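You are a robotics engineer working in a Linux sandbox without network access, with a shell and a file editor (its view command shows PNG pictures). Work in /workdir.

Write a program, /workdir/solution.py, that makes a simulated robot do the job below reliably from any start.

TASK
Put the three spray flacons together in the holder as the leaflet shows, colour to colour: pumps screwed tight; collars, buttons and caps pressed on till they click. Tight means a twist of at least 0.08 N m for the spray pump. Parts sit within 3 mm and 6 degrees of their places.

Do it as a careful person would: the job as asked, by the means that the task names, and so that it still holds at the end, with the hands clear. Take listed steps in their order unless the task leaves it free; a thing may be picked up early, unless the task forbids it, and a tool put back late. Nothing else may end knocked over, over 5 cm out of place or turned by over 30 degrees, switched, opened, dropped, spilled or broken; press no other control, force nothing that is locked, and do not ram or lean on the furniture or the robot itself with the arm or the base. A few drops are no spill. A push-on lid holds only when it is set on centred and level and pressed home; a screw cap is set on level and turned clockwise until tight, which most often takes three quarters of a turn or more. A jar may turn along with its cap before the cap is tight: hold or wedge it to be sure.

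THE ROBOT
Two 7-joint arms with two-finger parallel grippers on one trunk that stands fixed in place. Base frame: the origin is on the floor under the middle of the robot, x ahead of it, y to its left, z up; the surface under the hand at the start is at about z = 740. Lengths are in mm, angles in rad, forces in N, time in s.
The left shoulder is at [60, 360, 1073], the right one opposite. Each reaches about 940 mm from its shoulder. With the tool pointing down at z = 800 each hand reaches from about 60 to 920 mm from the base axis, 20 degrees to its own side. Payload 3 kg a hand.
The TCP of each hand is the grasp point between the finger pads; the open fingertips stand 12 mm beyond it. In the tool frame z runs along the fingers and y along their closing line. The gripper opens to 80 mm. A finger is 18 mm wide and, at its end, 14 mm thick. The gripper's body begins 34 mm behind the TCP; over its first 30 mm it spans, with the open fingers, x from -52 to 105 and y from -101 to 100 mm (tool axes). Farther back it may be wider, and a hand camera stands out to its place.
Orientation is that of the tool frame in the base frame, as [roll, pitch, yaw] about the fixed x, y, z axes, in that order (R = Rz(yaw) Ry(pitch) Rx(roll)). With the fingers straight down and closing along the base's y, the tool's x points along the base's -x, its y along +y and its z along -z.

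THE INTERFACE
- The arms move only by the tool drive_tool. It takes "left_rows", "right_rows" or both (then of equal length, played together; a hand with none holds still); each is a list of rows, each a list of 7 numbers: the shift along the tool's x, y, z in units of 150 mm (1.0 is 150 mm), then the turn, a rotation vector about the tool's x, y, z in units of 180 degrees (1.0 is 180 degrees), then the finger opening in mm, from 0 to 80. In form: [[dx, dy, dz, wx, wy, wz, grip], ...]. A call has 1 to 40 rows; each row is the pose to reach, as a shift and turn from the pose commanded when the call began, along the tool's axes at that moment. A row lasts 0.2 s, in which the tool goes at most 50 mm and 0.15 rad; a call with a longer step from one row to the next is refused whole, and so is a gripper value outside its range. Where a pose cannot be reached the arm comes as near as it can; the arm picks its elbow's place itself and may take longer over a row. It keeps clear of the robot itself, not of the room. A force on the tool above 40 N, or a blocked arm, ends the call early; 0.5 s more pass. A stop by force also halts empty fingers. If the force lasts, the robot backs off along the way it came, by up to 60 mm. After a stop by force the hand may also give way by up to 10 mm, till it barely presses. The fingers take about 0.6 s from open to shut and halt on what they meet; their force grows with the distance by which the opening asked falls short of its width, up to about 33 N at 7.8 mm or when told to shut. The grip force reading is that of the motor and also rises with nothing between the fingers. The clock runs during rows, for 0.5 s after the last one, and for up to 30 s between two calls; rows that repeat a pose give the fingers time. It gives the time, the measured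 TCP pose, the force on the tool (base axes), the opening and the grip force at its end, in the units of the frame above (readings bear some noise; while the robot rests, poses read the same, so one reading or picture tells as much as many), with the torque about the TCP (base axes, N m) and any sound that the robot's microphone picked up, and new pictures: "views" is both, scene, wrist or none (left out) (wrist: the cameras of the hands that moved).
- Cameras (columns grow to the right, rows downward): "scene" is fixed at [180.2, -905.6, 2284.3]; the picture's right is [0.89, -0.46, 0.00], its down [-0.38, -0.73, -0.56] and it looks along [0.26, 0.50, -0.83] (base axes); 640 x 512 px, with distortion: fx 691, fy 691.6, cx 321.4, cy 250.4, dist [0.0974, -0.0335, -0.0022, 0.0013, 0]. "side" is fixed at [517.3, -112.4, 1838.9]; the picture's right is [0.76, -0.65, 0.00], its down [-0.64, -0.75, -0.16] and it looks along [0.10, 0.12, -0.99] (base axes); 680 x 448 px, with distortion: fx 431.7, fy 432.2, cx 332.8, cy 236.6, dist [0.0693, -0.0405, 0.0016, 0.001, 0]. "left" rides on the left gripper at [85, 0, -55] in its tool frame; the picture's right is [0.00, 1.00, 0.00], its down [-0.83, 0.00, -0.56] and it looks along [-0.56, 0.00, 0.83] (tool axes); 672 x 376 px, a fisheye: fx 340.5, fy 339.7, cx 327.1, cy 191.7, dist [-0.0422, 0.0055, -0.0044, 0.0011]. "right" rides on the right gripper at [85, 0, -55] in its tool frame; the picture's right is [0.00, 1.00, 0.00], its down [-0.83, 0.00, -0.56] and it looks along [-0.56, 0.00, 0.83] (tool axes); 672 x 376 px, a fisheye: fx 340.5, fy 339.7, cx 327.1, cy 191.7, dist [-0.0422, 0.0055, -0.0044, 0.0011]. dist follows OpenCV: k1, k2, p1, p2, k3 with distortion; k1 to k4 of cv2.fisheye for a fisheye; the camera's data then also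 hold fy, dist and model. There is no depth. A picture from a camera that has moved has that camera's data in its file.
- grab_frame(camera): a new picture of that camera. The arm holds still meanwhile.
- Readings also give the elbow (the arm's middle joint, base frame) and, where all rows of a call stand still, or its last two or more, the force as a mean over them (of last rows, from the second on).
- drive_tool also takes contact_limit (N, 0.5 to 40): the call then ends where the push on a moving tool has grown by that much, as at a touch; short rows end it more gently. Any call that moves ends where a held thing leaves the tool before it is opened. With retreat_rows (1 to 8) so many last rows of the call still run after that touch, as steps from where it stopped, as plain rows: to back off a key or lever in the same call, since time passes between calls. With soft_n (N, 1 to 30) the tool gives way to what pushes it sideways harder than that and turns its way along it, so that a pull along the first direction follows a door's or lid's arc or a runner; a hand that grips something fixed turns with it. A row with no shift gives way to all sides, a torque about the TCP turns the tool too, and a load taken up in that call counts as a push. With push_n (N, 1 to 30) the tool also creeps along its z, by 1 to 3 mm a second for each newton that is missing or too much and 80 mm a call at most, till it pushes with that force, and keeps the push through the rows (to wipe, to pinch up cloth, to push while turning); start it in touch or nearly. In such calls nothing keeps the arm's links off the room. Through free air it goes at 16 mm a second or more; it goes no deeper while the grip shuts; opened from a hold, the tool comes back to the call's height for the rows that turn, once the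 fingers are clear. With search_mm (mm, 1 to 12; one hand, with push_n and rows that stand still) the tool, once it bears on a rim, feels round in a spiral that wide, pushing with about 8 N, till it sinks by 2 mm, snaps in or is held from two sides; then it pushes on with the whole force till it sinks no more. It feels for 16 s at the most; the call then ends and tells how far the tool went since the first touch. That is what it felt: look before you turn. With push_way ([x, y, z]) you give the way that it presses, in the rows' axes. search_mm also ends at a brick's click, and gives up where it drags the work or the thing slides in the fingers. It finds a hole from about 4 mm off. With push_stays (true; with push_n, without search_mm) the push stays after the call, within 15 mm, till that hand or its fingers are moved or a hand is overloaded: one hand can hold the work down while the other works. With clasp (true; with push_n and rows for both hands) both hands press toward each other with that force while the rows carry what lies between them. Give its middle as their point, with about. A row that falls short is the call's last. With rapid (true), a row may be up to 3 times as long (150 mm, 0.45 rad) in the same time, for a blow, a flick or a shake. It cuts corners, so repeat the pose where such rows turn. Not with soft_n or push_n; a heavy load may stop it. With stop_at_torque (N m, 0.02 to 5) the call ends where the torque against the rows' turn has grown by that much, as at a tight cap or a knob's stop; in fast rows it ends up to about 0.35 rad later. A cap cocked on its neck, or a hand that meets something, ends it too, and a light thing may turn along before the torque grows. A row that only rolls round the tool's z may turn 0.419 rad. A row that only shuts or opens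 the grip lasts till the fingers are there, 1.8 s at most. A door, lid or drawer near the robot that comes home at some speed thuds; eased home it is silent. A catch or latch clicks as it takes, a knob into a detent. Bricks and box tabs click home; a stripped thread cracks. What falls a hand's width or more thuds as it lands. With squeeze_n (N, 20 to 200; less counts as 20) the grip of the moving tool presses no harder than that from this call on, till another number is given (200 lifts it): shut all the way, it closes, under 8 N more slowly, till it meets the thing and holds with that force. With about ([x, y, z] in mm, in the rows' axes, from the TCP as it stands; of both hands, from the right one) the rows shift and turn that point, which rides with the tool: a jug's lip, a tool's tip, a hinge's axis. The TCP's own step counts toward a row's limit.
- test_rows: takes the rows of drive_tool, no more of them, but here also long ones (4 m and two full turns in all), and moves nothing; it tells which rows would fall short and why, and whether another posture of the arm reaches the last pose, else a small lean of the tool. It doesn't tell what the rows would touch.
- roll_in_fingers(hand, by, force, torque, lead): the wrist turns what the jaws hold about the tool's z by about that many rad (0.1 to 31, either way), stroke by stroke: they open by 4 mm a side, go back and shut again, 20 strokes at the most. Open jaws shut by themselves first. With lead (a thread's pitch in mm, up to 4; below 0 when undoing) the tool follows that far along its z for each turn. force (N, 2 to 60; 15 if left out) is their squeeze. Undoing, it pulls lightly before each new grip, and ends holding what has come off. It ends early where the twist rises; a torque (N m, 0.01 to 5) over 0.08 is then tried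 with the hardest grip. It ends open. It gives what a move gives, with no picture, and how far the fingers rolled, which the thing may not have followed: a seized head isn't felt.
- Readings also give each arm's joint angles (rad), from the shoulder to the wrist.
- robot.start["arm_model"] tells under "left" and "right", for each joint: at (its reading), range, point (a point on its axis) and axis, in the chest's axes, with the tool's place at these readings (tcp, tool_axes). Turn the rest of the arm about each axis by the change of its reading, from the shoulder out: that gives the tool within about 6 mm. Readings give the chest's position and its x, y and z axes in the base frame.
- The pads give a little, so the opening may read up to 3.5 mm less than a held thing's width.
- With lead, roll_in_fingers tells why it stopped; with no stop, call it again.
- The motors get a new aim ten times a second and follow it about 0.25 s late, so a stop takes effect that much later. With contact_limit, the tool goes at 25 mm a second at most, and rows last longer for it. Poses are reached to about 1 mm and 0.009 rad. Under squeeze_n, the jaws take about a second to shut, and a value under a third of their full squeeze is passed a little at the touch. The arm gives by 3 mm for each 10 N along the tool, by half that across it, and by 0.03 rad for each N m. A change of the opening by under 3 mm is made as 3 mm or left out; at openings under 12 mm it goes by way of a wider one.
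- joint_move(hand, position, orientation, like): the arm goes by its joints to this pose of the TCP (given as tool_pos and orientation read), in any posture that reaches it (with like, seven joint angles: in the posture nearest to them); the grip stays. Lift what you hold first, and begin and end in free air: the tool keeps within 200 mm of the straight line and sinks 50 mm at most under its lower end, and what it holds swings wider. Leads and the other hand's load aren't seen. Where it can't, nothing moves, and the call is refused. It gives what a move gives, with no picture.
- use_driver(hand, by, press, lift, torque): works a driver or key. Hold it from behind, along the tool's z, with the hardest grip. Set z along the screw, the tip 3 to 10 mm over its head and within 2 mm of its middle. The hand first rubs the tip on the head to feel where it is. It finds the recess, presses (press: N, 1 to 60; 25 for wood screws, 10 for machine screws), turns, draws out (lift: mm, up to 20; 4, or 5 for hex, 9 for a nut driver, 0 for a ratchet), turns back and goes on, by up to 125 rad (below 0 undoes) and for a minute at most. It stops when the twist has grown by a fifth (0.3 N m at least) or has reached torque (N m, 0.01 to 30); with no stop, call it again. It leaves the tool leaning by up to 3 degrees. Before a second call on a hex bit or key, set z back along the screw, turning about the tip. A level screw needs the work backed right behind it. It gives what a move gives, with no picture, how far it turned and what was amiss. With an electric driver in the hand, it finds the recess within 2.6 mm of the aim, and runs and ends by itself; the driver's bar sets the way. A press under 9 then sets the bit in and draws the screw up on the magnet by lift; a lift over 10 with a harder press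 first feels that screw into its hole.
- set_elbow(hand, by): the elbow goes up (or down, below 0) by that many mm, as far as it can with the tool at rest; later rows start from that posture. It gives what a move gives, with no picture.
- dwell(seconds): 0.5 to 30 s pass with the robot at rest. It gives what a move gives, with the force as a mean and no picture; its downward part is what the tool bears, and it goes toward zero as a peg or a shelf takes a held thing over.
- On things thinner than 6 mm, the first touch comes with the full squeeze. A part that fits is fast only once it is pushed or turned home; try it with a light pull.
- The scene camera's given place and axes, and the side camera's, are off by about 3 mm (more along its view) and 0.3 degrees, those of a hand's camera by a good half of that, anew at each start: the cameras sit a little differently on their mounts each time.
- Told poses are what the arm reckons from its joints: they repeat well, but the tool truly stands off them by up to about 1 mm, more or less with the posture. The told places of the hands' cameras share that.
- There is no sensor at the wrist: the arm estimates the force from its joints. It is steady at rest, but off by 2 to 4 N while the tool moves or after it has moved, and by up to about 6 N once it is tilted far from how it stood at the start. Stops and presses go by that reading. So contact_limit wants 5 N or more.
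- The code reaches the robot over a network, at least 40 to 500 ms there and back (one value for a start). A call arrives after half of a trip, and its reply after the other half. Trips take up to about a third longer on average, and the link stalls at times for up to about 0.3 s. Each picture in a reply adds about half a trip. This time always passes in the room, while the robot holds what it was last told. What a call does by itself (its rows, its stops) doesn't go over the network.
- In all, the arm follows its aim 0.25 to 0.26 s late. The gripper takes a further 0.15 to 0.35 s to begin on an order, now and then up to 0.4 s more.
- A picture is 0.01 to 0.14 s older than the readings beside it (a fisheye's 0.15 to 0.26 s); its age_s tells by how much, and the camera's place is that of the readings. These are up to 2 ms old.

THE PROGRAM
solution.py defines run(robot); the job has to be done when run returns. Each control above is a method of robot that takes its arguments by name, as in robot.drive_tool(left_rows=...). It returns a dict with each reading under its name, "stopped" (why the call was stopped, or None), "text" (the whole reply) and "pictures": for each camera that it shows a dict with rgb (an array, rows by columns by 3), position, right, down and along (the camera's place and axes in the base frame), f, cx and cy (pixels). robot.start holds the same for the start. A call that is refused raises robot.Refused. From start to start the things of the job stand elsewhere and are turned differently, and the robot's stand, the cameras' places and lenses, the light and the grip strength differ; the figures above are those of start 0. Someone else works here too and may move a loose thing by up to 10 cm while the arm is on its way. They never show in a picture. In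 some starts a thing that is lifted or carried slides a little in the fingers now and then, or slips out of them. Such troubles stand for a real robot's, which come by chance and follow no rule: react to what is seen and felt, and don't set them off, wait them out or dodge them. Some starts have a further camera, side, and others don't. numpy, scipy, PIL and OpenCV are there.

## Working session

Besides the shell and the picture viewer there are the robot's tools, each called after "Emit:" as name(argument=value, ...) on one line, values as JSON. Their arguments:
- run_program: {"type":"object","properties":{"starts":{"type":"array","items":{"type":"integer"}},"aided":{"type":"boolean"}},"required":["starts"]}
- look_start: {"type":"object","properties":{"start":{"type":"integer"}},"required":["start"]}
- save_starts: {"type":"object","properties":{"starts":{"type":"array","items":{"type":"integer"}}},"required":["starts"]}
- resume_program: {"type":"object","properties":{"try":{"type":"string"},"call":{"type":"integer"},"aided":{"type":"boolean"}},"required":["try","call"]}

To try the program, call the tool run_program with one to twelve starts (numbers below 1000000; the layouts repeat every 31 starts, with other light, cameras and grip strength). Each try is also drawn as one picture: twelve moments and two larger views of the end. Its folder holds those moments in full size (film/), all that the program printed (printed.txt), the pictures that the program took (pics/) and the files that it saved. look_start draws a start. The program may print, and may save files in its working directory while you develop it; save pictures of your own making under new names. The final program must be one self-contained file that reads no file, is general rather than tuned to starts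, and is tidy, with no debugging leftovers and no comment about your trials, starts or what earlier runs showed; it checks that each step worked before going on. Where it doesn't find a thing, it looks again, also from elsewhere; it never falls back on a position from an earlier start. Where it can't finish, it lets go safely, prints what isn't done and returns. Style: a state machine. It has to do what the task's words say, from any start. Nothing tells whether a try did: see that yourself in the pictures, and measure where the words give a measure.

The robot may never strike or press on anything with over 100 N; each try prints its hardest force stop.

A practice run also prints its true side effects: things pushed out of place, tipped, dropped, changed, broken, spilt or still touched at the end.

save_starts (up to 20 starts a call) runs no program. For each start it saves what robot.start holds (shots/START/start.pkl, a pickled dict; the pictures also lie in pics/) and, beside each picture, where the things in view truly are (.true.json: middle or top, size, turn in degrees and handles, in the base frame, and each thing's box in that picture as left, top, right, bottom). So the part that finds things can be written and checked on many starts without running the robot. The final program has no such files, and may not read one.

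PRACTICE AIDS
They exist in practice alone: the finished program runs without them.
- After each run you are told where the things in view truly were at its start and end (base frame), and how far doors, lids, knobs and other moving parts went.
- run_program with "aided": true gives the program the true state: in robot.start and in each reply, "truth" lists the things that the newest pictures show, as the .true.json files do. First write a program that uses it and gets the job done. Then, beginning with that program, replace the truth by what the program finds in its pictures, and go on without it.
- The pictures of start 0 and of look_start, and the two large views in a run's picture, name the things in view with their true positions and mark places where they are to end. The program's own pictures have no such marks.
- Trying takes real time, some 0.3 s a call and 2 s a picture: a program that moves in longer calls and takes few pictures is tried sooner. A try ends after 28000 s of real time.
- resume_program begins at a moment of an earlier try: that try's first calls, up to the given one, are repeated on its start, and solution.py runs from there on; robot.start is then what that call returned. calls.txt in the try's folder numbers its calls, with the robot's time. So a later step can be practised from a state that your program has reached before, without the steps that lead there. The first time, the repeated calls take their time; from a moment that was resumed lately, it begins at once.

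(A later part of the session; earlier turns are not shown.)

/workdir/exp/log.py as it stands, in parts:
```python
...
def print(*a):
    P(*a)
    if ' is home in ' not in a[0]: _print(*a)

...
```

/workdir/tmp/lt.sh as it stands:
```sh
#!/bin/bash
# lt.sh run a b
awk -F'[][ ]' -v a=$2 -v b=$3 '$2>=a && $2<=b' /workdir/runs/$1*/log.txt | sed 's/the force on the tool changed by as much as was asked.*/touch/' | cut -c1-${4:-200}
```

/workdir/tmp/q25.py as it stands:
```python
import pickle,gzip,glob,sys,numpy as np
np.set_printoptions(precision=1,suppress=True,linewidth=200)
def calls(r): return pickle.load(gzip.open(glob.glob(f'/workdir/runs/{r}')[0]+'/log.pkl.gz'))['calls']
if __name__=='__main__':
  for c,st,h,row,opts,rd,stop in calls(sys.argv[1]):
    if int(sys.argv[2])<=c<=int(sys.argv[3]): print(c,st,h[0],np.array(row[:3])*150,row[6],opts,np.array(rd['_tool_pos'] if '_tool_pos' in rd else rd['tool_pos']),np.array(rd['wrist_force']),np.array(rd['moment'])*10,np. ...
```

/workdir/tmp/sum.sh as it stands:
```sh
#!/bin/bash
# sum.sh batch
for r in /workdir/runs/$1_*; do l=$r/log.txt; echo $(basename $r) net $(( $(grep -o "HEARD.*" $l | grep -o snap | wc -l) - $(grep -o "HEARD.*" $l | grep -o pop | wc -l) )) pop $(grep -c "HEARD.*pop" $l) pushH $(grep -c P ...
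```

Emit:
run_program(starts=[34,35,36,37,38,39,40,41,42,43,44,45], aided=true)

```text
start 34: the program ran to its end; ended at 1143 s after 525 calls; force stops 0; side effects: none; picture: runs/027_start34/film.png
truly, at the start (base frame, mm): flacon holder middle [775.0, 11.0, 753.0], turned 94.0 degrees; red flacon middle [698.0, 337.0, 783.0], turned -176.0 degrees; green flacon middle [770.0, 410.0, 783.0], turned 3.0 degrees; blue flacon middle [771.0, 306.0, 783.0], turned 16.0 degrees; spray pump middle [861.0, 378.0, 790.0], turned -93.0 degrees; gold collar middle [773.0, -179.0, 748.0], turned 17.0 degrees; black push button middle [746.0, -347.0, 753.0], turned 165.0 degrees; red flacon cap middle [798.0, -408.0, 761.0], turned 98.0 degrees; spray pump middle [857.0, 309.0, 790.0], turned -93.0 degrees; gold collar middle [908.0, -176.0, 748.0], turned 154.0 degrees; black push button middle [782.0, -469.0, 747.0], turned 169.0 degrees; green flacon cap middle [642.0, -395.0, 761.0], turned 154.0 degrees; spray pump middle [853.0, 239.0, 790.0], turned -93.0 degrees; gold collar middle [811.0, -326.0, 754.0], turned -146.0 degrees; black push button middle [697.0, -473.0, 747.0], turned -35.0 degrees; blue flacon cap middle [824.0, -274.0, 761.0], turned -99.0 degrees
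truly, at the end (base frame, mm): flacon holder middle [775.0, 11.0, 753.0], turned 94.0 degrees; red flacon middle [776.0, -64.0, 783.0], turned -86.0 degrees; green flacon middle [771.0, 11.0, 783.0], turned -86.0 degrees; blue flacon middle [765.0, 86.0, 783.0], turned -86.0 degrees; spray pump middle [765.0, 86.0, 795.0], turned -123.0 degrees; gold collar middle [776.0, -64.0, 818.0], turned -55.0 degrees; black push button middle [776.0, -64.0, 836.0], turned -86.0 degrees; red flacon cap middle [776.0, -64.0, 829.0], turned -86.0 degrees; spray pump middle [771.0, 11.0, 795.0], turned -119.0 degrees; gold collar middle [765.0, 86.0, 818.0], turned 139.0 degrees; black push button middle [771.0, 11.0, 836.0], turned -98.0 degrees; green flacon cap middle [771.0, 11.0, 829.0], turned 154.0 degrees; spray pump middle [776.0, -64.0, 795.0], turned -116.0 degrees; gold collar middle [771.0, 11.0, 818.0], turned -160.0 degrees; black push button middle [765.0, 86.0, 836.0], turned -85.0 degrees; blue flacon cap middle [765.0, 86.0, 829.0], turned 168.0 degrees
TROUBLE pick 295: the gold collar is not between the fingers.
All three flacons are put together.

start 35: the program ran to its end; ended at 1049 s after 482 calls; force stops 0; side effects: none; picture: runs/027_start35/film.png
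truly, at the start (base frame, mm): flacon holder middle [772.0, -24.0, 753.0], turned -96.0 degrees; red flacon middle [771.0, 249.0, 783.0], turned -43.0 degrees; green flacon middle [709.0, 369.0, 783.0], turned -155.0 degrees; blue flacon middle [783.0, 345.0, 783.0], turned 108.0 degrees; spray pump middle [856.0, 348.0, 790.0], turned -88.0 degrees; gold collar middle [632.0, -371.0, 754.0], turned -24.0 degrees; black push button middle [903.0, -206.0, 747.0], turned -89.0 degrees; red flacon cap middle [847.0, -423.0, 761.0], turned 119.0 degrees; spray pump middle [858.0, 278.0, 790.0], turned -88.0 degrees; gold collar middle [601.0, -288.0, 748.0], turned -126.0 degrees; black push button middle [689.0, -474.0, 747.0], turned 114.0 degrees; green flacon cap middle [677.0, -226.0, 761.0], turned 33.0 degrees; spray pump middle [860.0, 208.0, 790.0], turned -88.0 degrees; gold collar middle [754.0, -433.0, 754.0], turned -164.0 degrees; black push button middle [788.0, -328.0, 753.0], turned -104.0 degrees; blue flacon cap middle [763.0, -251.0, 761.0], turned -79.0 degrees
truly, at the end (base frame, mm): flacon holder middle [770.0, -24.0, 753.0], turned -96.0 degrees; red flacon middle [782.0, 51.0, 783.0], turned -95.0 degrees; green flacon middle [775.0, -24.0, 783.0], turned -96.0 degrees; blue flacon middle [767.0, -99.0, 783.0], turned 84.0 degrees; spray pump middle [782.0, 51.0, 795.0], turned -81.0 degrees; gold collar middle [775.0, -24.0, 818.0], turned 153.0 degrees; black push button middle [767.0, -99.0, 836.0], turned -155.0 degrees; red flacon cap middle [782.0, 51.0, 829.0], turned 159.0 degrees; spray pump middle [775.0, -24.0, 795.0], turned -98.0 degrees; gold collar middle [782.0, 51.0, 818.0], turned 79.0 degrees; black push button middle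 [782.0, 51.0, 836.0], turned -149.0 degrees; green flacon cap middle [775.0, -24.0, 829.0], turned 176.0 degrees; spray pump middle [767.0, -99.0, 795.0], turned -78.0 degrees; gold collar middle [767.0, -99.0, 818.0], turned 116.0 degrees; black push button middle [775.0, -24.0, 836.0], turned -81.0 degrees; blue flacon cap middle [767.0, -99.0, 829.0], turned -81.0 degrees
All three flacons are put together.

start 36: the program ran to its end; ended at 1110 s after 528 calls; force stops 0; side effects: none; picture: runs/027_start36/film.png
truly, at the start (base frame, mm): flacon holder middle [741.0, 145.0, 753.0], turned -135.0 degrees; red flacon middle [746.0, 457.0, 783.0], turned -12.0 degrees; green flacon middle [627.0, 428.0, 783.0], turned -62.0 degrees; blue flacon middle [624.0, 527.0, 783.0], turned 13.0 degrees; spray pump middle [817.0, 551.0, 790.0], turned -102.0 degrees; gold collar middle [547.0, -253.0, 748.0], turned -57.0 degrees; black push button middle [841.0, -163.0, 753.0], turned 60.0 degrees; red flacon cap middle [550.0, -45.0, 755.0], turned -93.0 degrees; spray pump middle [801.0, 482.0, 790.0], turned -102.0 degrees; gold collar middle [760.0, -117.0, 754.0], turned 46.0 degrees; black push button middle [827.0, -112.0, 753.0], turned -115.0 degrees; green flacon cap middle [738.0, -178.0, 761.0], turned -73.0 degrees; spray pump middle [786.0, 414.0, 790.0], turned -102.0 degrees; gold collar middle [548.0, -195.0, 748.0], turned -140.0 degrees; black push button middle [601.0, -45.0, 747.0], turned 162.0 degrees; blue flacon cap middle [782.0, -56.0, 761.0], turned -155.0 degrees
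truly, at the end (base frame, mm): flacon holder middle [743.0, 145.0, 753.0], turned -136.0 degrees; red flacon middle [801.0, 194.0, 783.0], turned -136.0 degrees; green flacon middle [747.0, 142.0, 783.0], turned -136.0 degrees; blue flacon middle [694.0, 89.0, 783.0], turned -136.0 degrees; spray pump middle [694.0, 89.0, 795.0], turned -136.0 degrees; gold collar middle [801.0, 194.0, 818.0], turned -30.0 degrees; black push button middle [747.0, 142.0, 836.0], turned 59.0 degrees; red flacon cap middle [801.0, 194.0, 829.0], turned 74.0 degrees; spray pump middle [747.0, 142.0, 795.0], turned 136.0 degrees; gold collar middle [694.0, 89.0, 818.0], turned 44.0 degrees; black push button middle [801.0, 194.0, 836.0], turned 123.0 degrees; green flacon cap middle [747.0, 142.0, 829.0], turned 147.0 degrees; spray pump middle [801.0, 194.0, 795.0], turned 134.0 degrees; gold collar middle [747.0, 142.0, 818.0], turned -108.0 degrees; black push button middle [694.0, 89.0, 836.0], turned -154.0 degrees; blue flacon cap middle [694.0, 89.0, 829.0], turned -136.0 degrees
TROUBLE inspect 428: the green cap is not where it was.
All three flacons are put together.

start 37: the program ran to its end; ended at 1379 s after 593 calls; force stops 1, the hardest at 40 N; side effects: none; picture: runs/027_start37/film.png
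truly, at the start (base frame, mm): flacon holder middle [712.0, -12.0, 753.0], turned 142.0 degrees; red flacon middle [740.0, 317.0, 783.0], turned 96.0 degrees; green flacon middle [621.0, 340.0, 783.0], turned 126.0 degrees; blue flacon middle [657.0, 185.0, 783.0], turned -44.0 degrees; spray pump middle [802.0, 329.0, 790.0], turned -89.0 degrees; gold collar middle [544.0, -268.0, 748.0], turned 142.0 degrees; black push button middle [836.0, -172.0, 746.0], turned 172.0 degrees; red flacon cap middle [810.0, -331.0, 761.0], turned -167.0 degrees; spray pump middle [803.0, 259.0, 790.0], turned -89.0 degrees; gold collar middle [641.0, -437.0, 754.0], turned -69.0 degrees; black push button middle [855.0, -218.0, 747.0], turned -72.0 degrees; green flacon cap middle [589.0, -332.0, 761.0], turned -71.0 degrees; spray pump middle [804.0, 189.0, 790.0], turned -89.0 degrees; gold collar middle [734.0, -418.0, 754.0], turned 25.0 degrees; black push button middle [800.0, -472.0, 747.0], turned 82.0 degrees; blue flacon cap middle [731.0, -266.0, 761.0], turned 120.0 degrees
truly, at the end (base frame, mm): flacon holder middle [714.0, -10.0, 753.0], turned 141.0 degrees; red flacon middle [770.0, -61.0, 783.0], turned 141.0 degrees; green flacon middle [711.0, -14.0, 783.0], turned 141.0 degrees; blue flacon middle [653.0, 33.0, 783.0], turned -39.0 degrees; spray pump middle [770.0, -61.0, 795.0], turned -22.0 degrees; gold collar middle [770.0, -61.0, 818.0], turned -80.0 degrees; black push button middle [653.0, 33.0, 836.0], turned -68.0 degrees; red flacon cap middle [770.0, -61.0, 829.0], turned -95.0 degrees; spray pump middle [711.0, -14.0, 795.0], turned 123.0 degrees; gold collar middle [711.0, -14.0, 818.0], turned 102.0 degrees; black push button middle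 [711.0, -14.0, 836.0], turned -52.0 degrees; green flacon cap middle [711.0, -14.0, 829.0], turned -158.0 degrees; spray pump middle [653.0, 33.0, 795.0], turned 105.0 degrees; gold collar middle [653.0, 33.0, 818.0], turned -10.0 degrees; black push button middle [770.0, -61.0, 836.0], turned 132.0 degrees; blue flacon cap middle [653.0, 33.0, 829.0], turned 67.0 degrees
TROUBLE tighten 185: the pump could not be turned.
TROUBLE approach 303: the gold collar is not where it was.
All three flacons are put together.

start 38: the program ran to its end; ended at 1026 s after 482 calls; force stops 0; side effects: none; picture: runs/027_start38/film.png
truly, at the start (base frame, mm): flacon holder middle [734.0, -50.0, 753.0], turned -78.0 degrees; red flacon middle [861.0, 100.0, 777.0], turned 84.0 degrees; green flacon middle [634.0, 238.0, 783.0], turned 70.0 degrees; blue flacon middle [710.0, 269.0, 783.0], turned -84.0 degrees; spray pump middle [778.0, 305.0, 790.0], turned -90.0 degrees; gold collar middle [822.0, -227.0, 748.0], turned 2.0 degrees; black push button middle [727.0, -524.0, 747.0], turned 0.0 degrees; red flacon cap middle [715.0, -266.0, 761.0], turned 11.0 degrees; spray pump middle [778.0, 235.0, 790.0], turned -90.0 degrees; gold collar middle [602.0, -364.0, 754.0], turned 135.0 degrees; black push button middle [759.0, -522.0, 747.0], turned -71.0 degrees; green flacon cap middle [705.0, -394.0, 761.0], turned 44.0 degrees; spray pump middle [778.0, 165.0, 790.0], turned -90.0 degrees; gold collar middle [645.0, -311.0, 754.0], turned -28.0 degrees; black push button middle [665.0, -413.0, 753.0], turned -101.0 degrees; blue flacon cap middle [780.0, -479.0, 761.0], turned -175.0 degrees
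truly, at the end (base frame, mm): flacon holder middle [734.0, -50.0, 753.0], turned -78.0 degrees; red flacon middle [724.0, 25.0, 783.0], turned 102.0 degrees; green flacon middle [740.0, -49.0, 783.0], turned 102.0 degrees; blue flacon middle [755.0, -123.0, 783.0], turned -78.0 degrees; spray pump middle [755.0, -123.0, 795.0], turned -2.0 degrees; gold collar middle [724.0, 25.0, 818.0], turned -54.0 degrees; black push button middle [740.0, -49.0, 836.0], turned -34.0 degrees; red flacon cap middle [724.0, 25.0, 829.0], turned 118.0 degrees; spray pump middle [724.0, 25.0, 795.0], turned -169.0 degrees; gold collar middle [755.0, -123.0, 818.0], turned 147.0 degrees; black push button middle [724.0, 25.0, 836.0], turned -150.0 degrees; green flacon cap middle [740.0, -49.0, 829.0], turned 25.0 degrees; spray pump middle [740.0, -49.0, 795.0], turned -123.0 degrees; gold collar middle [740.0, -49.0, 818.0], turned 62.0 degrees; black push button middle [755.0, -123.0, 836.0], turned -148.0 degrees; blue flacon cap middle [755.0, -123.0, 829.0], turned -78.0 degrees
All three flacons are put together.

start 39: the program ran to its end; ended at 1257 s after 528 calls; force stops 0; side effects: none; picture: runs/027_start39/film.png
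truly, at the start (base frame, mm): flacon holder middle [698.0, 64.0, 753.0], turned 40.0 degrees; red flacon middle [652.0, 465.0, 783.0], turned 88.0 degrees; green flacon middle [612.0, 366.0, 783.0], turned -90.0 degrees; blue flacon middle [604.0, 258.0, 777.0], turned -27.0 degrees; spray pump middle [794.0, 500.0, 790.0], turned -91.0 degrees; gold collar middle [749.0, -236.0, 754.0], turned -95.0 degrees; black push button middle [645.0, -368.0, 747.0], turned -91.0 degrees; red flacon cap middle [694.0, -334.0, 761.0], turned 179.0 degrees; spray pump middle [792.0, 430.0, 790.0], turned -91.0 degrees; gold collar middle [624.0, -291.0, 754.0], turned 19.0 degrees; black push button middle [862.0, -209.0, 747.0], turned -40.0 degrees; green flacon cap middle [799.0, -62.0, 755.0], turned 49.0 degrees; spray pump middle [791.0, 360.0, 790.0], turned -91.0 degrees; gold collar middle [636.0, -111.0, 754.0], turned 15.0 degrees; black push button middle [659.0, -260.0, 753.0], turned -19.0 degrees; blue flacon cap middle [731.0, -187.0, 761.0], turned -95.0 degrees
truly, at the end (base frame, mm): flacon holder middle [698.0, 64.0, 753.0], turned 40.0 degrees; red flacon middle [638.0, 21.0, 783.0], turned 40.0 degrees; green flacon middle [696.0, 68.0, 783.0], turned -141.0 degrees; blue flacon middle [754.0, 116.0, 783.0], turned -140.0 degrees; spray pump middle [638.0, 21.0, 795.0], turned 130.0 degrees; gold collar middle [638.0, 21.0, 818.0], turned -111.0 degrees; black push button middle [754.0, 116.0, 836.0], turned -172.0 degrees; red flacon cap middle [638.0, 21.0, 829.0], turned -22.0 degrees; spray pump middle [696.0, 68.0, 795.0], turned 141.0 degrees; gold collar middle [754.0, 116.0, 818.0], turned -36.0 degrees; black push button middle [638.0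, 21.0, 836.0], turned 103.0 degrees; green flacon cap middle [696.0, 68.0, 829.0], turned -84.0 degrees; spray pump middle [754.0, 116.0, 795.0], turned 141.0 degrees; gold collar middle [696.0, 68.0, 818.0], turned 69.0 degrees; black push button middle [696.0, 68.0, 836.0], turned 112.0 degrees; blue flacon cap middle [754.0, 116.0, 829.0], turned -98.0 degrees
TROUBLE pick 360: the black button is not between the fingers.
All three flacons are put together.

start 40: the program ran to its end; ended at 1101 s after 541 calls; force stops 0; side effects: none; picture: runs/027_start40/film.png
truly, at the start (base frame, mm): flacon holder middle [668.0, 145.0, 753.0], turned 123.0 degrees; red flacon middle [709.0, 509.0, 783.0], turned 135.0 degrees; green flacon middle [670.0, 426.0, 783.0], turned 4.0 degrees; blue flacon middle [647.0, 353.0, 783.0], turned -32.0 degrees; spray pump middle [774.0, 544.0, 790.0], turned -75.0 degrees; gold collar middle [635.0, -279.0, 754.0], turned -137.0 degrees; black push button middle [611.0, -138.0, 753.0], turned -130.0 degrees; red flacon cap middle [706.0, -26.0, 755.0], turned 13.0 degrees; spray pump middle [792.0, 476.0, 790.0], turned -75.0 degrees; gold collar middle [740.0, -289.0, 754.0], turned 33.0 degrees; black push button middle [596.0, -280.0, 753.0], turned 71.0 degrees; green flacon cap middle [677.0, -179.0, 761.0], turned -115.0 degrees; spray pump middle [810.0, 409.0, 790.0], turned -75.0 degrees; gold collar middle [545.0, -215.0, 748.0], turned -103.0 degrees; black push button middle [546.0, -59.0, 747.0], turned 170.0 degrees; blue flacon cap middle [833.0, -27.0, 755.0], turned 0.0 degrees
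truly, at the end (base frame, mm): flacon holder middle [668.0, 146.0, 753.0], turned 122.0 degrees; red flacon middle [704.0, 80.0, 783.0], turned 122.0 degrees; green flacon middle [664.0, 143.0, 783.0], turned -58.0 degrees; blue flacon middle [624.0, 207.0, 783.0], turned -58.0 degrees; spray pump middle [704.0, 80.0, 795.0], turned 152.0 degrees; gold collar middle [664.0, 143.0, 818.0], turned 154.0 degrees; black push button middle [624.0, 207.0, 836.0], turned -51.0 degrees; red flacon cap middle [704.0, 80.0, 829.0], turned -88.0 degrees; spray pump middle [664.0, 143.0, 795.0], turned 153.0 degrees; gold collar middle [624.0, 207.0, 818.0], turned -6.0 degrees; black push button middle [664.0, 143.0, 836.0], turned -151.0 degrees; green flacon cap middle [664.0, 143.0, 829.0], turned 60.0 degrees; spray pump middle [624.0, 207.0, 795.0], turned 167.0 degrees; gold collar middle [704.0, 80.0, 818.0], turned -71.0 degrees; black push button middle [704.0, 80.0, 836.0], turned 93.0 degrees; blue flacon cap middle [624.0, 207.0, 829.0], turned 20.0 degrees
TROUBLE pick 265: the gold collar is not between the fingers.
All three flacons are put together.

start 41: the program ran to its end; ended at 1068 s after 534 calls; force stops 0; side effects: none; picture: runs/027_start41/film.png
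truly, at the start (base frame, mm): flacon holder middle [763.0, 46.0, 753.0], turned 52.0 degrees; red flacon middle [662.0, 350.0, 783.0], turned 124.0 degrees; green flacon middle [706.0, 423.0, 783.0], turned 124.0 degrees; blue flacon middle [638.0, 482.0, 783.0], turned -30.0 degrees; spray pump middle [814.0, 463.0, 790.0], turned -89.0 degrees; gold collar middle [655.0, -130.0, 754.0], turned 12.0 degrees; black push button middle [662.0, -220.0, 753.0], turned -95.0 degrees; red flacon cap middle [687.0, -359.0, 761.0], turned 157.0 degrees; spray pump middle [816.0, 393.0, 790.0], turned -89.0 degrees; gold collar middle [734.0, -253.0, 754.0], turned -66.0 degrees; black push button middle [568.0, -158.0, 753.0], turned 146.0 degrees; green flacon cap middle [579.0, -295.0, 761.0], turned -129.0 degrees; spray pump middle [817.0, 323.0, 790.0], turned -89.0 degrees; gold collar middle [579.0, -231.0, 754.0], turned -98.0 degrees; black push button middle [797.0, -275.0, 753.0], turned -29.0 degrees; blue flacon cap middle [797.0, -158.0, 761.0], turned 78.0 degrees
truly, at the end (base frame, mm): flacon holder middle [764.0, 46.0, 753.0], turned 52.0 degrees; red flacon middle [714.0, -10.0, 783.0], turned 52.0 degrees; green flacon middle [760.0, 49.0, 783.0], turned 52.0 degrees; blue flacon middle [806.0, 108.0, 783.0], turned -128.0 degrees; spray pump middle [806.0, 108.0, 795.0], turned -111.0 degrees; gold collar middle [760.0, 49.0, 818.0], turned 61.0 degrees; black push button middle [760.0, 49.0, 836.0], turned 63.0 degrees; red flacon cap middle [714.0, -10.0, 829.0], turned -53.0 degrees; spray pump middle [760.0, 49.0, 795.0], turned 145.0 degrees; gold collar middle [714.0, -10.0, 818.0], turned -5.0 degrees; black push button middle [806.0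, 108.0, 836.0], turned 3.0 degrees; green flacon cap middle [760.0, 49.0, 829.0], turned 170.0 degrees; spray pump middle [714.0, -10.0, 795.0], turned 129.0 degrees; gold collar middle [806.0, 108.0, 818.0], turned -77.0 degrees; black push button middle [714.0, -10.0, 836.0], turned 23.0 degrees; blue flacon cap middle [806.0, 108.0, 829.0], turned 81.0 degrees
All three flacons are put together.

start 42: the program ran to its end; ended at 946 s after 466 calls; force stops 0; side effects: none; picture: runs/027_start42/film.png
truly, at the start (base frame, mm): flacon holder middle [713.0, 106.0, 753.0], turned -9.0 degrees; red flacon middle [669.0, 347.0, 783.0], turned -2.0 degrees; green flacon middle [726.0, 425.0, 783.0], turned 150.0 degrees; blue flacon middle [753.0, 501.0, 783.0], turned 175.0 degrees; spray pump middle [816.0, 507.0, 790.0], turned -94.0 degrees; gold collar middle [858.0, -211.0, 748.0], turned 9.0 degrees; black push button middle [783.0, -230.0, 753.0], turned -81.0 degrees; red flacon cap middle [655.0, -252.0, 761.0], turned -3.0 degrees; spray pump middle [811.0, 437.0, 790.0], turned -94.0 degrees; gold collar middle [580.0, -367.0, 748.0], turned -178.0 degrees; black push button middle [750.0, -216.0, 753.0], turned 101.0 degrees; green flacon cap middle [849.0, -68.0, 755.0], turned 85.0 degrees; spray pump middle [806.0, 367.0, 790.0], turned -94.0 degrees; gold collar middle [726.0, -265.0, 754.0], turned -74.0 degrees; black push button middle [753.0, -112.0, 753.0], turned 140.0 degrees; blue flacon cap middle [649.0, -328.0, 761.0], turned 141.0 degrees
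truly, at the end (base frame, mm): flacon holder middle [713.0, 106.0, 753.0], turned -9.0 degrees; red flacon middle [640.0, 124.0, 783.0], turned -9.0 degrees; green flacon middle [714.0, 111.0, 783.0], turned 170.0 degrees; blue flacon middle [788.0, 99.0, 783.0], turned 170.0 degrees; spray pump middle [640.0, 124.0, 795.0], turned -105.0 degrees; gold collar middle [640.0, 124.0, 818.0], turned 95.0 degrees; black push button middle [640.0, 124.0, 836.0], turned -61.0 degrees; red flacon cap middle [640.0, 124.0, 829.0], turned 156.0 degrees; spray pump middle [714.0, 111.0, 795.0], turned -103.0 degrees; gold collar middle [788.0, 99.0, 818.0], turned 121.0 degrees; black push button middle [788.0, 99.0, 836.0], turned 17.0 degrees; green flacon cap middle [714.0, 111.0, 829.0], turned -46.0 degrees; spray pump middle [788.0, 99.0, 795.0], turned -121.0 degrees; gold collar middle [714.0, 111.0, 818.0], turned -161.0 degrees; black push button middle [714.0, 111.0, 836.0], turned 86.0 degrees; blue flacon cap middle [788.0, 99.0, 829.0], turned 88.0 degrees
All three flacons are put together.

start 43: the program ran to its end; ended at 1165 s after 482 calls; force stops 0; side effects: none; picture: runs/027_start43/film.png
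truly, at the start (base frame, mm): flacon holder middle [714.0, -54.0, 753.0], turned -113.0 degrees; red flacon middle [728.0, 255.0, 783.0], turned -82.0 degrees; green flacon middle [797.0, 324.0, 783.0], turned -59.0 degrees; blue flacon middle [762.0, 400.0, 783.0], turned 98.0 degrees; spray pump middle [824.0, 415.0, 790.0], turned -73.0 degrees; gold collar middle [702.0, -222.0, 754.0], turned 149.0 degrees; black push button middle [838.0, -281.0, 753.0], turned -12.0 degrees; red flacon cap middle [747.0, -290.0, 761.0], turned -86.0 degrees; spray pump middle [845.0, 348.0, 790.0], turned -73.0 degrees; gold collar middle [767.0, -437.0, 754.0], turned 153.0 degrees; black push button middle [733.0, -336.0, 753.0], turned -100.0 degrees; green flacon cap middle [949.0, -340.0, 755.0], turned 22.0 degrees; spray pump middle [866.0, 282.0, 790.0], turned -73.0 degrees; gold collar middle [594.0, -320.0, 748.0], turned -12.0 degrees; black push button middle [873.0, -233.0, 753.0], turned 119.0 degrees; blue flacon cap middle [656.0, -422.0, 761.0], turned -65.0 degrees
truly, at the end (base frame, mm): flacon holder middle [715.0, -53.0, 753.0], turned -113.0 degrees; red flacon middle [750.0, 14.0, 783.0], turned -113.0 degrees; green flacon middle [721.0, -55.0, 783.0], turned -113.0 degrees; blue flacon middle [691.0, -124.0, 783.0], turned 67.0 degrees; spray pump middle [750.0, 14.0, 795.0], turned -95.0 degrees; gold collar middle [721.0, -55.0, 818.0], turned 64.0 degrees; black push button middle [721.0, -55.0, 836.0], turned 8.0 degrees; red flacon cap middle [750.0, 14.0, 829.0], turned 142.0 degrees; spray pump middle [721.0, -55.0, 795.0], turned -110.0 degrees; gold collar middle [691.0, -124.0, 818.0], turned 86.0 degrees; black push button middle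 [750.0, 14.0, 836.0], turned 177.0 degrees; green flacon cap middle [721.0, -55.0, 829.0], turned -34.0 degrees; spray pump middle [691.0, -124.0, 795.0], turned -111.0 degrees; gold collar middle [750.0, 14.0, 818.0], turned 154.0 degrees; black push button middle [691.0, -124.0, 836.0], turned -113.0 degrees; blue flacon cap middle [691.0, -124.0, 829.0], turned -64.0 degrees
All three flacons are put together.

start 44: the program ran to its end; ended at 1121 s after 526 calls; force stops 0; side effects: none; picture: runs/027_start44/film.png
truly, at the start (base frame, mm): flacon holder middle [714.0, 20.0, 753.0], turned -47.0 degrees; red flacon middle [677.0, 247.0, 783.0], turned -112.0 degrees; green flacon middle [743.0, 220.0, 783.0], turned 166.0 degrees; blue flacon middle [719.0, 388.0, 783.0], turned 126.0 degrees; spray pump middle [871.0, 366.0, 790.0], turned -94.0 degrees; gold collar middle [597.0, -151.0, 748.0], turned -34.0 degrees; black push button middle [721.0, -307.0, 753.0], turned -120.0 degrees; red flacon cap middle [799.0, -141.0, 761.0], turned -127.0 degrees; spray pump middle [866.0, 296.0, 790.0], turned -94.0 degrees; gold collar middle [695.0, -351.0, 754.0], turned 19.0 degrees; black push button middle [838.0, -420.0, 747.0], turned -156.0 degrees; green flacon cap middle [758.0, -189.0, 761.0], turned 36.0 degrees; spray pump middle [860.0, 226.0, 790.0], turned -94.0 degrees; gold collar middle [681.0, -242.0, 754.0], turned -34.0 degrees; black push button middle [692.0, -168.0, 753.0], turned -40.0 degrees; blue flacon cap middle [759.0, -286.0, 761.0], turned 176.0 degrees
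truly, at the end (base frame, mm): flacon holder middle [715.0, 20.0, 753.0], turned -47.0 degrees; red flacon middle [668.0, 78.0, 783.0], turned -47.0 degrees; green flacon middle [719.0, 24.0, 783.0], turned 133.0 degrees; blue flacon middle [770.0, -31.0, 783.0], turned 133.0 degrees; spray pump middle [668.0, 78.0, 795.0], turned 118.0 degrees; gold collar middle [770.0, -31.0, 818.0], turned -151.0 degrees; black push button middle [719.0, 24.0, 836.0], turned -104.0 degrees; red flacon cap middle [668.0, 78.0, 829.0], turned 102.0 degrees; spray pump middle [719.0, 24.0, 795.0], turned -142.0 degrees; gold collar middle [668.0, 78.0, 818.0], turned 16.0 degrees; black push button middle [668.0, 78.0, 836.0], turned 175.0 degrees; green flacon cap middle [719.0, 24.0, 829.0], turned 139.0 degrees; spray pump middle [770.0, -31.0, 795.0], turned -109.0 degrees; gold collar middle [719.0, 24.0, 818.0], turned -22.0 degrees; black push button middle [770.0, -31.0, 836.0], turned -132.0 degrees; blue flacon cap middle [770.0, -31.0, 829.0], turned -6.0 degrees
TROUBLE pick 363: the black button is not between the fingers.
All three flacons are put together.

start 45: the program ran to its end; ended at 1467 s after 663 calls; force stops 0; side effects: none; picture: runs/027_start45/film.png
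truly, at the start (base frame, mm): flacon holder middle [753.0, -44.0, 753.0], turned -178.0 degrees; red flacon middle [640.0, 140.0, 777.0], turned -11.0 degrees; green flacon middle [654.0, 380.0, 783.0], turned 89.0 degrees; blue flacon middle [757.0, 367.0, 783.0], turned 91.0 degrees; spray pump middle [799.0, 394.0, 790.0], turned -85.0 degrees; gold collar middle [585.0, -328.0, 754.0], turned -22.0 degrees; black push button middle [725.0, -334.0, 753.0], turned -120.0 degrees; red flacon cap middle [774.0, -271.0, 761.0], turned -64.0 degrees; spray pump middle [806.0, 324.0, 790.0], turned -85.0 degrees; gold collar middle [579.0, -217.0, 754.0], turned -32.0 degrees; black push button middle [645.0, -350.0, 753.0], turned -173.0 degrees; green flacon cap middle [554.0, -464.0, 754.0], turned -98.0 degrees; spray pump middle [812.0, 254.0, 790.0], turned -85.0 degrees; gold collar middle [653.0, -234.0, 754.0], turned 53.0 degrees; black push button middle [862.0, -245.0, 747.0], turned -79.0 degrees; blue flacon cap middle [676.0, -429.0, 761.0], turned 129.0 degrees
truly, at the end (base frame, mm): flacon holder middle [754.0, -44.0, 753.0], turned -178.0 degrees; red flacon middle [829.0, -46.0, 783.0], turned -178.0 degrees; green flacon middle [754.0, -48.0, 783.0], turned -178.0 degrees; blue flacon middle [679.0, -51.0, 783.0], turned 2.0 degrees; spray pump middle [829.0, -46.0, 795.0], turned -15.0 degrees; black push button middle [754.0, -48.0, 836.0], turned 20.0 degrees; red flacon cap middle [829.0, -46.0, 829.0], turned -88.0 degrees; spray pump middle [754.0, -48.0, 795.0], turned -100.0 degrees; gold collar middle [679.0, -51.0, 818.0], turned -13.0 degrees; black push button middle [829.0, -46.0, 836.0], turned -22.0 degrees; green flacon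 cap middle [754.0, -48.0, 829.0], turned -104.0 degrees; gold collar middle [754.0, -48.0, 818.0], turned -167.0 degrees; black push button middle [679.0, -51.0, 836.0], turned 44.0 degrees; blue flacon cap middle [679.0, -51.0, 829.0], turned -84.0 degrees
TROUBLE aim 30: the right hand was stopped (stopped in row 6 (right hand): the held thing left the tool; the commanded pose is now the measured one).
TROUBLE aim 284: the left hand was stopped (stopped in row 1 (left hand): the held thing left the tool; the commanded pose is now the measured one).
TROUBLE aim 368: the right hand was stopped (stopped in row 9 (right hand): the held thing left the tool; the commanded pose is now the measured one).
All three flacons are put together.
```

```bash
cd /workdir && bash tmp/sum.sh 027
```

```text
027_start34 net 9 pop 0 pushH 0 tight 3 mount 15 search 0 bench 2 nudge 0 slips 0 [525 1143] cpu 115
027_start35 net 9 pop 0 pushH 0 tight 3 mount 16 search 2 bench 1 nudge 0 slips 0 [482 1049] cpu 86
027_start36 net 9 pop 0 pushH 0 tight 3 mount 15 search 0 bench 3 nudge 0 slips 0 [528 1110] cpu 100
027_start37 net 9 pop 0 pushH 0 tight 4 mount 15 search 2 bench 2 nudge 1 slips 0 [593 1379] cpu 147
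027_start38 net 9 pop 0 pushH 1 tight 3 mount 15 search 0 bench 1 nudge 0 slips 0 [482 1026] cpu 99
027_start39 net 9 pop 0 pushH 0 tight 3 mount 15 search 0 bench 2 nudge 0 slips 0 [528 1257] cpu 111
027_start40 net 9 pop 0 pushH 0 tight 3 mount 15 search 0 bench 3 nudge 0 slips 0 [541 1102] cpu 121
027_start41 net 9 pop 0 pushH 0 tight 3 mount 16 search 1 bench 3 nudge 0 slips 0 [534 1068] cpu 106
027_start42 net 9 pop 0 pushH 0 tight 3 mount 15 search 0 bench 1 nudge 0 slips 0 [466 946] cpu 93
027_start43 net 9 pop 0 pushH 0 tight 3 mount 15 search 1 bench 1 nudge 0 slips 0 [482 1165] cpu 88
027_start44 net 9 pop 0 pushH 0 tight 3 mount 15 search 0 bench 2 nudge 0 slips 0 [526 1121] cpu 110
027_start45 net 9 pop 0 pushH 0 tight 3 mount 15 search 0 bench 5 nudge 0 slips 3 HEARD thud [663 1467] cpu 167
```

```bash
cd /workdir/tmp && sh lt.sh 027_start37 160 232 170 | grep -v "plan \|holder"; for r in 35 41; do echo == $r; grep -B9 "] AIM" ../runs/027_start$r/log.txt | grep -A9 -B3 "search" | sed 's/the force on the tool changed.*/touch/' | cut -c1-150 | head -14; done
```

```text
[161 362]     l 16 contac=7.0 -> [708.9 -15.7 837.5] F [-0.9  1.   0.5] Mz -0.05 w 18.9  
[162 364]     l 7 contac=7.0 -> [708.9 -15.5 830.9] F [-0.3 -0.2 -0.3] Mz -0.16 w 18.9  
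[163 366]     l 3 push_n=7.0 -> [709.1 -15.7 830.5] F [-2.6 -0.1  7. ] Mz -0.13 w 18.9  
[165 370] TIGHTEN green white pump j3 0.6
[165 370]   stroke right (709.1 -16.0 822.5 | 157 0) 180.0
[171 383]   seen white pump [709.9 -14.7 822.4] ax[0. 0. 1.] sc0.63 ce0.00 moved [0.9 1.1 0. ]  ERR[ 0.9  1.3 -1.1] tilt0
[171 383]   HEIGHT 4.67
[172 386]     r 1  -> [679.6  -3.8 886.4] F [-2.4 -0.5  0.2] Mz 0.01 w 28.8  
[174 394]     r 11 contac=7.0 -> [710.4 -14.4 822.8] F [-3.1  0.6  0.1] Mz -0.09 w 28.8  
[175 396]     r 1 squeez=28.0 -> [710.4 -14.6 823.1] F [-4.3 -1.7  1.7] Mz -0.09 w 19.0  
[176 399]     r 11  -> [710.4 -14.3 823.2] F [-0.8 -1.1 -0.4] Mz -0.16 w 29.1  
[177 403]     r 11  -> [710.2 -14.5 823. ] F [-1.6 -0.5  0.3] Mz -0.08 w 19.0  
[178 407]     r 11  -> [710.6 -13.5 823.6] F [-1.9 -0.1  0.7] Mz -0.11 w 29.1  
[179 411]     r 11  -> [710.4 -14.  823.1] F [-2.7  0.5  0.4] Mz -0.05 w 19.0  
[180 415]     r 11  -> [710.6 -14.1 823.4] F [ 0.2 -1.  -0.2] Mz -0.05 w 28.8  
[181 419]     r 11  -> [710.  -13.8 823.6] F [-1.4 -0.9 -1.3] Mz -0.17 w 18.8  
[182 422]     r 11  -> [710.  -14.3 823.5] F [-1.7 -1.1 -1.1] Mz -0.21 w 28.7  
[183 426]     r 11  -> [710.4 -14.3 822.8] F [-1.4 -1.3  0. ] Mz -0.12 w 18.6  
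[184 427]     r 11  -> [710.3 -14.6 822.7] F [-2.6  0.1  0.4] Mz -0.14 w 18.8 STOP  the force on the tool passed its limit at 40 N (the readings are from 
[185 429]     r 1  -> [710.3 -14.6 822.7] F [-2.9 -0.3  0.6] Mz -0.18 w 28.7  
[185 429] TROUBLE tighten 185: the pump could not be turned.
[185 429] RECOVER green white pump j3 0.5
[186 431] SURVEY green white pump j3 0.6
[208 468] TIGHTEN green white pump j3 0.3
[208 468]   stroke right (710.1 -15.1 825.0 | 157 0) 180.0
[213 484]   seen white pump [709.8 -14.3 817.3] ax[0. 0. 1.] sc0.74 ce0.00 moved [ 0.   0.8 -1.2]  ERR[-0.2  0.7 -0.2] tilt0
[213 484]   HEIGHT -0.57
[214 488]     r 1  -> [679.9  -2.3 888.8] F [-1.8  0.2  0.7] Mz -0.1 w 28.6  
[216 495]     r 10 contac=7.0 -> [709.8 -14.  824.7] F [-2.6 -0.4  0. ] Mz -0.03 w 28.6  
[217 497]     r 1 squeez=28.0 -> [709.8 -14.  824.8] F [-2.5 -0.3  0. ] Mz -0.02 w 18.8  
[218 500]     r 11  -> [710.2 -14.1 824.8] F [-1.3 -0.5  0.9] Mz -0.06 w 29.0  
[219 505]     r 11  -> [709.7 -14.  825. ] F [-2.8  0.9  1.2] Mz -0.1 w 18.8  
[220 508]     r 11  -> [710.1 -14.3 824.6] F [-2.6 -0.5  0.6] Mz -0.12 w 28.4  
[222 512]     r 1  -> [709.9 -14.4 856.1] F [-2.5 -0.1 -0.3] Mz -0.21 w 79.9  
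[226 518]   seen white pump [710.  -14.  817.1] ax[0. 0. 1.] sc0.73 ce0.00 moved [ 0.2  0.3 -0.1]  ERR[-0.   1.  -0.4] tilt0
[226 518]   HEIGHT -0.66
[226 518] The white pump is home in the green pocket.
[226 518] APPROACH blue white pump j3 0.3
[232 534]   seen white pump [804.1 188.3 811.8] ax[0. 0. 1.] sc0.94 ce0.00 moved [-0.2 -0.2  0.3]  ERR[ 0.1 -0.7 -0.7] tilt0
[232 534] PICK blue white pump j3 0.3
== 35
[61 120]     l 6 contac=7.0 -> [781.  -24.4 831.5] F [-2.1 -1.5  0.7] Mz 0.22 w 45.5  
[62 124]     l 14 contac=7.0 -> [781.6 -24.7 811.3] F [-0.1  1.   2.5] Mz 0.11 w 45.5  
[63 125]     l 3 push_n=7.0 -> [781.7 -24.9 811.2] F [-1.   1.8  5.8] Mz 0.07 w 45.5  
[64 142]     l 10 push_n=8 search=3 -> [778.9 -24.4 811.1] F [12.3  0.8  5.5] Mz -0.11 w 45.5  
[65 144] AIM green green flacon j3 -0.1
--
[80 169]   HEIGHT -1.13
[80 169] The green flacon is home in the green pocket.
[80 169]   plan left (785.7 346.3 809.8 | 18 18) -> (769.0 -98.9 809.7 | -6 18) w46 cost 4.3  0.2s
[80 169] APPROACH blue blue flacon j3 0.5
[84 177]   seen blue flacon [783.6 345.4 777.3] ax[0. 0. 1.] sc0.91 ce0.00 moved [ 0.7  0.  -0.5]  ERR[ 0.6  0.4 -0.2] tilt0
[84 177]   plan left (786.5 346.4 809.3 | 18 18) -> (769.0 -98.9 809.7 | -6 18) w46 cost 4.3  0.2s
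[84 177] PICK blue blue flacon j3 -0.2
== 41
```

```bash
cd /workdir/tmp && python - <<'EOF'
from q25 import *
for c,st,h,row,opts,rd,stop in calls('027_start37'):
    if 175<=c<=185: print(c,np.degrees(rd['orientation']),np.array(rd['joint angles']).round(2).tolist(),np.array(rd['moment']).round(2).tolist(),stop or '')
EOF
sh lt.sh 027_start35 48 80 170 | grep -v "plan "; grep -c "passed its limit" ../runs/02*/log.txt | grep -v ":0"
```

```text
175 [-180.     0.2  -22.6] [0.08, 1.0, 0.57, 1.33, -0.57, 0.98, -1.98] [0.13, -0.09, -0.09] 
176 [179.9  -0.1 157.3] [0.45, 0.89, 0.05, 1.36, -0.04, 0.89, 0.91] [0.22, 0.02, -0.16] 
177 [-179.8    0.   -22.9] [0.08, 0.99, 0.57, 1.34, -0.57, 0.97, -1.98] [0.26, -0.01, -0.08] 
178 [-180.    -0.3  157.2] [0.45, 0.9, 0.05, 1.35, -0.04, 0.9, 0.91] [0.1, -0.14, -0.11] 
179 [-179.9    0.2  -22.6] [0.08, 1.0, 0.57, 1.33, -0.57, 0.98, -1.98] [0.12, -0.21, -0.05] 
180 [179.7  -0.2 157.3] [0.45, 0.89, 0.05, 1.36, -0.04, 0.89, 0.9] [0.22, 0.1, -0.05] 
181 [-179.9    0.   -22.7] [0.07, 1.0, 0.59, 1.33, -0.6, 0.98, -1.97] [0.12, -0.08, -0.17] 
182 [179.9  -0.1 157.5] [0.46, 0.89, 0.04, 1.36, -0.04, 0.89, 0.9] [0.23, -0.1, -0.21] 
183 [-180.     0.   -22.7] [0.07, 1.0, 0.59, 1.33, -0.6, 0.99, -1.97] [0.23, -0.15, -0.12] 
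184 [-179.8    0.   -46.9] [0.11, 0.98, 0.52, 1.34, -0.52, 0.96, -1.58] [0.2, -0.02, -0.14] stopped in row 3 (right hand): the force on the tool passed its limit at 40 N (the readings are from after the stop); the commanded pose is now the measured one
185 [-179.8    0.   -46.9] [0.11, 0.98, 0.52, 1.34, -0.52, 0.96, -1.58] [0.14, 0.01, -0.18] 
[49 98]   seen green flacon [709.5 368.  776.9] ax[0. 0. 1.] sc0.87 ce0.00 moved [ 0.1 -1.5 -1.1]  ERR[ 0.5 -1.  -0.6] tilt0
[49 98] PICK green green flacon j3 0.4
[52 104]     l 8 contac=7.0 -> [711.1 364.9 808.8] F [-1.1 -2.4  0.3] Mz -0.02 w 54.9  
[53 106]     l 1 squeez=200.0 -> [711.  364.9 808.8] F [-1.2 -2.3  0.7] Mz -0.01 w 45.5  
[55 109] AIM green green flacon j3 0.4
[59 116]   holder [772.5 -23.7 739.3] -96.2 sc0.82 moved [0.7 0.5 0.1]  ERR[ 0.5  0.3 -0.7] tilt0
[59 116]   in hand green flacon [13.1 -0.2 28.5] ax[-0.31  0.   -0.95] sc0.84 ce0.00 shift [-0.1 -0.2 -0.8] turn [ 0.  -0.2 -0.1]
[59 116]   placing (781.2 -24.4 808.4 | -6 18) goal [777.5 -24.2 777.3] base-pocket [0. 0.]
[59 116] MOUNT green green flacon j3 -0.1
[61 120]     l 6 contac=7.0 -> [781.  -24.4 831.5] F [-2.1 -1.5  0.7] Mz 0.22 w 45.5  
[62 124]     l 14 contac=7.0 -> [781.6 -24.7 811.3] F [-0.1  1.   2.5] Mz 0.11 w 45.5  
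[63 125]     l 3 push_n=7.0 -> [781.7 -24.9 811.2] F [-1.   1.8  5.8] Mz 0.07 w 45.5  
[64 142]     l 10 push_n=8 search=3 -> [778.9 -24.4 811.1] F [12.3  0.8  5.5] Mz -0.11 w 45.5  
[65 144] AIM green green flacon j3 -0.1
[69 148]   holder [769.1 -23.7 739.5] -95.5 sc0.81 moved [-3.4  0.   0.2]  ERR[ 0.1  0.3 -0.5] tilt0
[69 148]   in hand green flacon [14.   0.1 30.1] ax[-0.31 -0.   -0.95] sc0.84 ce0.00 shift [0.9 0.3 1.6] turn [-0.3  0.3  0.2]
[69 148]   placing (778.0 -24.6 810.4 | -6 18) goal [774.1 -24.1 777.5] base-pocket [0. 0.]
[69 148] MOUNT green green flacon j3 -0.1
[71 153]     l 6 contac=7.0 -> [776.2 -24.3 833.4] F [ 0.  -1.9  0.1] Mz 0.23 w 45.5  
[72 157]     l 14 contac=7.0 -> [777.1 -24.7 810.8] F [ 0.8 -0.1  0.9] Mz 0.14 w 45.5  
[73 158]     l 3 push_n=7.0 -> [777.1 -24.6 810.8] F [0.6 0.2 6.6] Mz 0.13 w 45.5  
[75 162] CHECK green green flacon j3 -0.1
[80 169]   holder [768.6 -23.5 739.7] -95.8 sc0.88 moved [-0.5  0.2  0.3]  ERR[-0.4  0.5 -0.3] tilt0
[80 169]   seen green flacon [772.9 -25.1 776.6] ax[0. 0. 1.] sc0.81 ce0.00 moved [-0.6 -0.7 -1.2]  ERR[-0.1 -0.1 -0.9] tilt0
[80 169]   HEIGHT -1.13
[80 169] The green flacon is home in the green pocket.
[80 169] APPROACH blue blue flacon j3 0.5
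../runs/020_start21/log.txt:1
../runs/022_start2/log.txt:1
../runs/023_start20/log.txt:1
../runs/027_start37/log.txt:1
```

```bash
cd /workdir/tmp && python - <<'EOF'
from q25 import *
for r in ('020_start21','022_start2','023_start20'):
    C=calls(r)
    for k,(c,st,h,row,opts,rd,stop) in enumerate(C):
        if stop and 'passed its limit' in stop:
            print(r,stop[:60])
            for c,st,h,row,opts,rd,stop in C[k-2:k+1]: print('  ',c,st,h,np.array(row[:3])*150,np.array(row[3:6])*180,row[6],opts,np.array(rd['tool_pos']),np.degrees(rd['orientation']),np.array(rd['joint angles']).round(2).tolist(),rd['grip_width'],rd['gripper_force'])
EOF
```

```text
020_start21 stopped in row 10 (right hand): the force on the tool passed
   567 mount right [-0.1  0.1 14. ] [-0.1  0.1  0.1] 0.0 {'contact_limit': 7.0} [718.2   6.7 827.2] [-179.9   -0.7  -22.4] [0.07, 1.09, 0.68, 1.22, -0.7, 1.06, -1.93] 23.1 37.0
   568 mount right [0. 0. 0.] [0. 0. 0.] 0.0 {'push_n': 7.0} [717.9   7.1 825.5] [-179.9   -0.7  -22.4] [0.07, 1.09, 0.68, 1.22, -0.7, 1.06, -1.93] 23.1 37.0
   569 mount right [0. 0. 0.] [0. 0. 0.] 0.0 {'push_n': 28, 'soft_n': 3} [718.6   7.1 822.4] [-179.9   -1.1  -22.9] [0.08, 1.09, 0.67, 1.22, -0.7, 1.04, -1.92] 23.1 36.9
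022_start2 stopped in row 4 (right hand): the force on the tool passed 
   313 mount right [ 4.3  0.2 13.5] [-0.3  0.   0. ] 0.0 {'contact_limit': 7.0} [729.7 117.  827.4] [ 179.8   17.6 -142. ] [0.5, 1.07, 0.17, 1.13, -0.19, 0.65, 0.04] 23.4 28.1
   314 mount right [0. 0. 0.] [0. 0. 0.] 0.0 {'push_n': 7.0} [730.5 117.2 826.8] [ 179.9   17.8 -142. ] [0.5, 1.07, 0.17, 1.13, -0.19, 0.65, 0.04] 23.4 28.2
   315 mount right [0. 0. 0.] [0. 0. 0.] 0.0 {'push_n': 28, 'soft_n': 3} [731.4 117.9 824.9] [ 179.8   18.2 -141.9] [0.5, 1.08, 0.17, 1.12, -0.19, 0.64, 0.03] 23.4 27.7
023_start20 stopped in row 9 (right hand): the force on the tool passed 
   280 mount right [ 3.3 -0.  13.5] [ 0.1  0.2 -0.1] 0.0 {'contact_limit': 7.0} [701.1  39.3 836.7] [-179.9   11.8 -153.3] [0.42, 0.85, 0.17, 1.48, -0.23, 0.63, 0.23] 23.4 33.8
   281 mount right [0. 0. 0.] [0. 0. 0.] 0.0 {'push_n': 7.0} [701.5  39.6 827.5] [ 180.    11.9 -153.3] [0.43, 0.87, 0.16, 1.47, -0.24, 0.61, 0.23] 23.4 33.7
   282 mount right [0. 0. 0.] [0. 0. 0.] 0.0 {'push_n': 28, 'soft_n': 3} [701.9  40.  824.3] [ 179.9   12.5 -153.3] [0.43, 0.87, 0.16, 1.48, -0.24, 0.59, 0.23] 23.5 33.9
```

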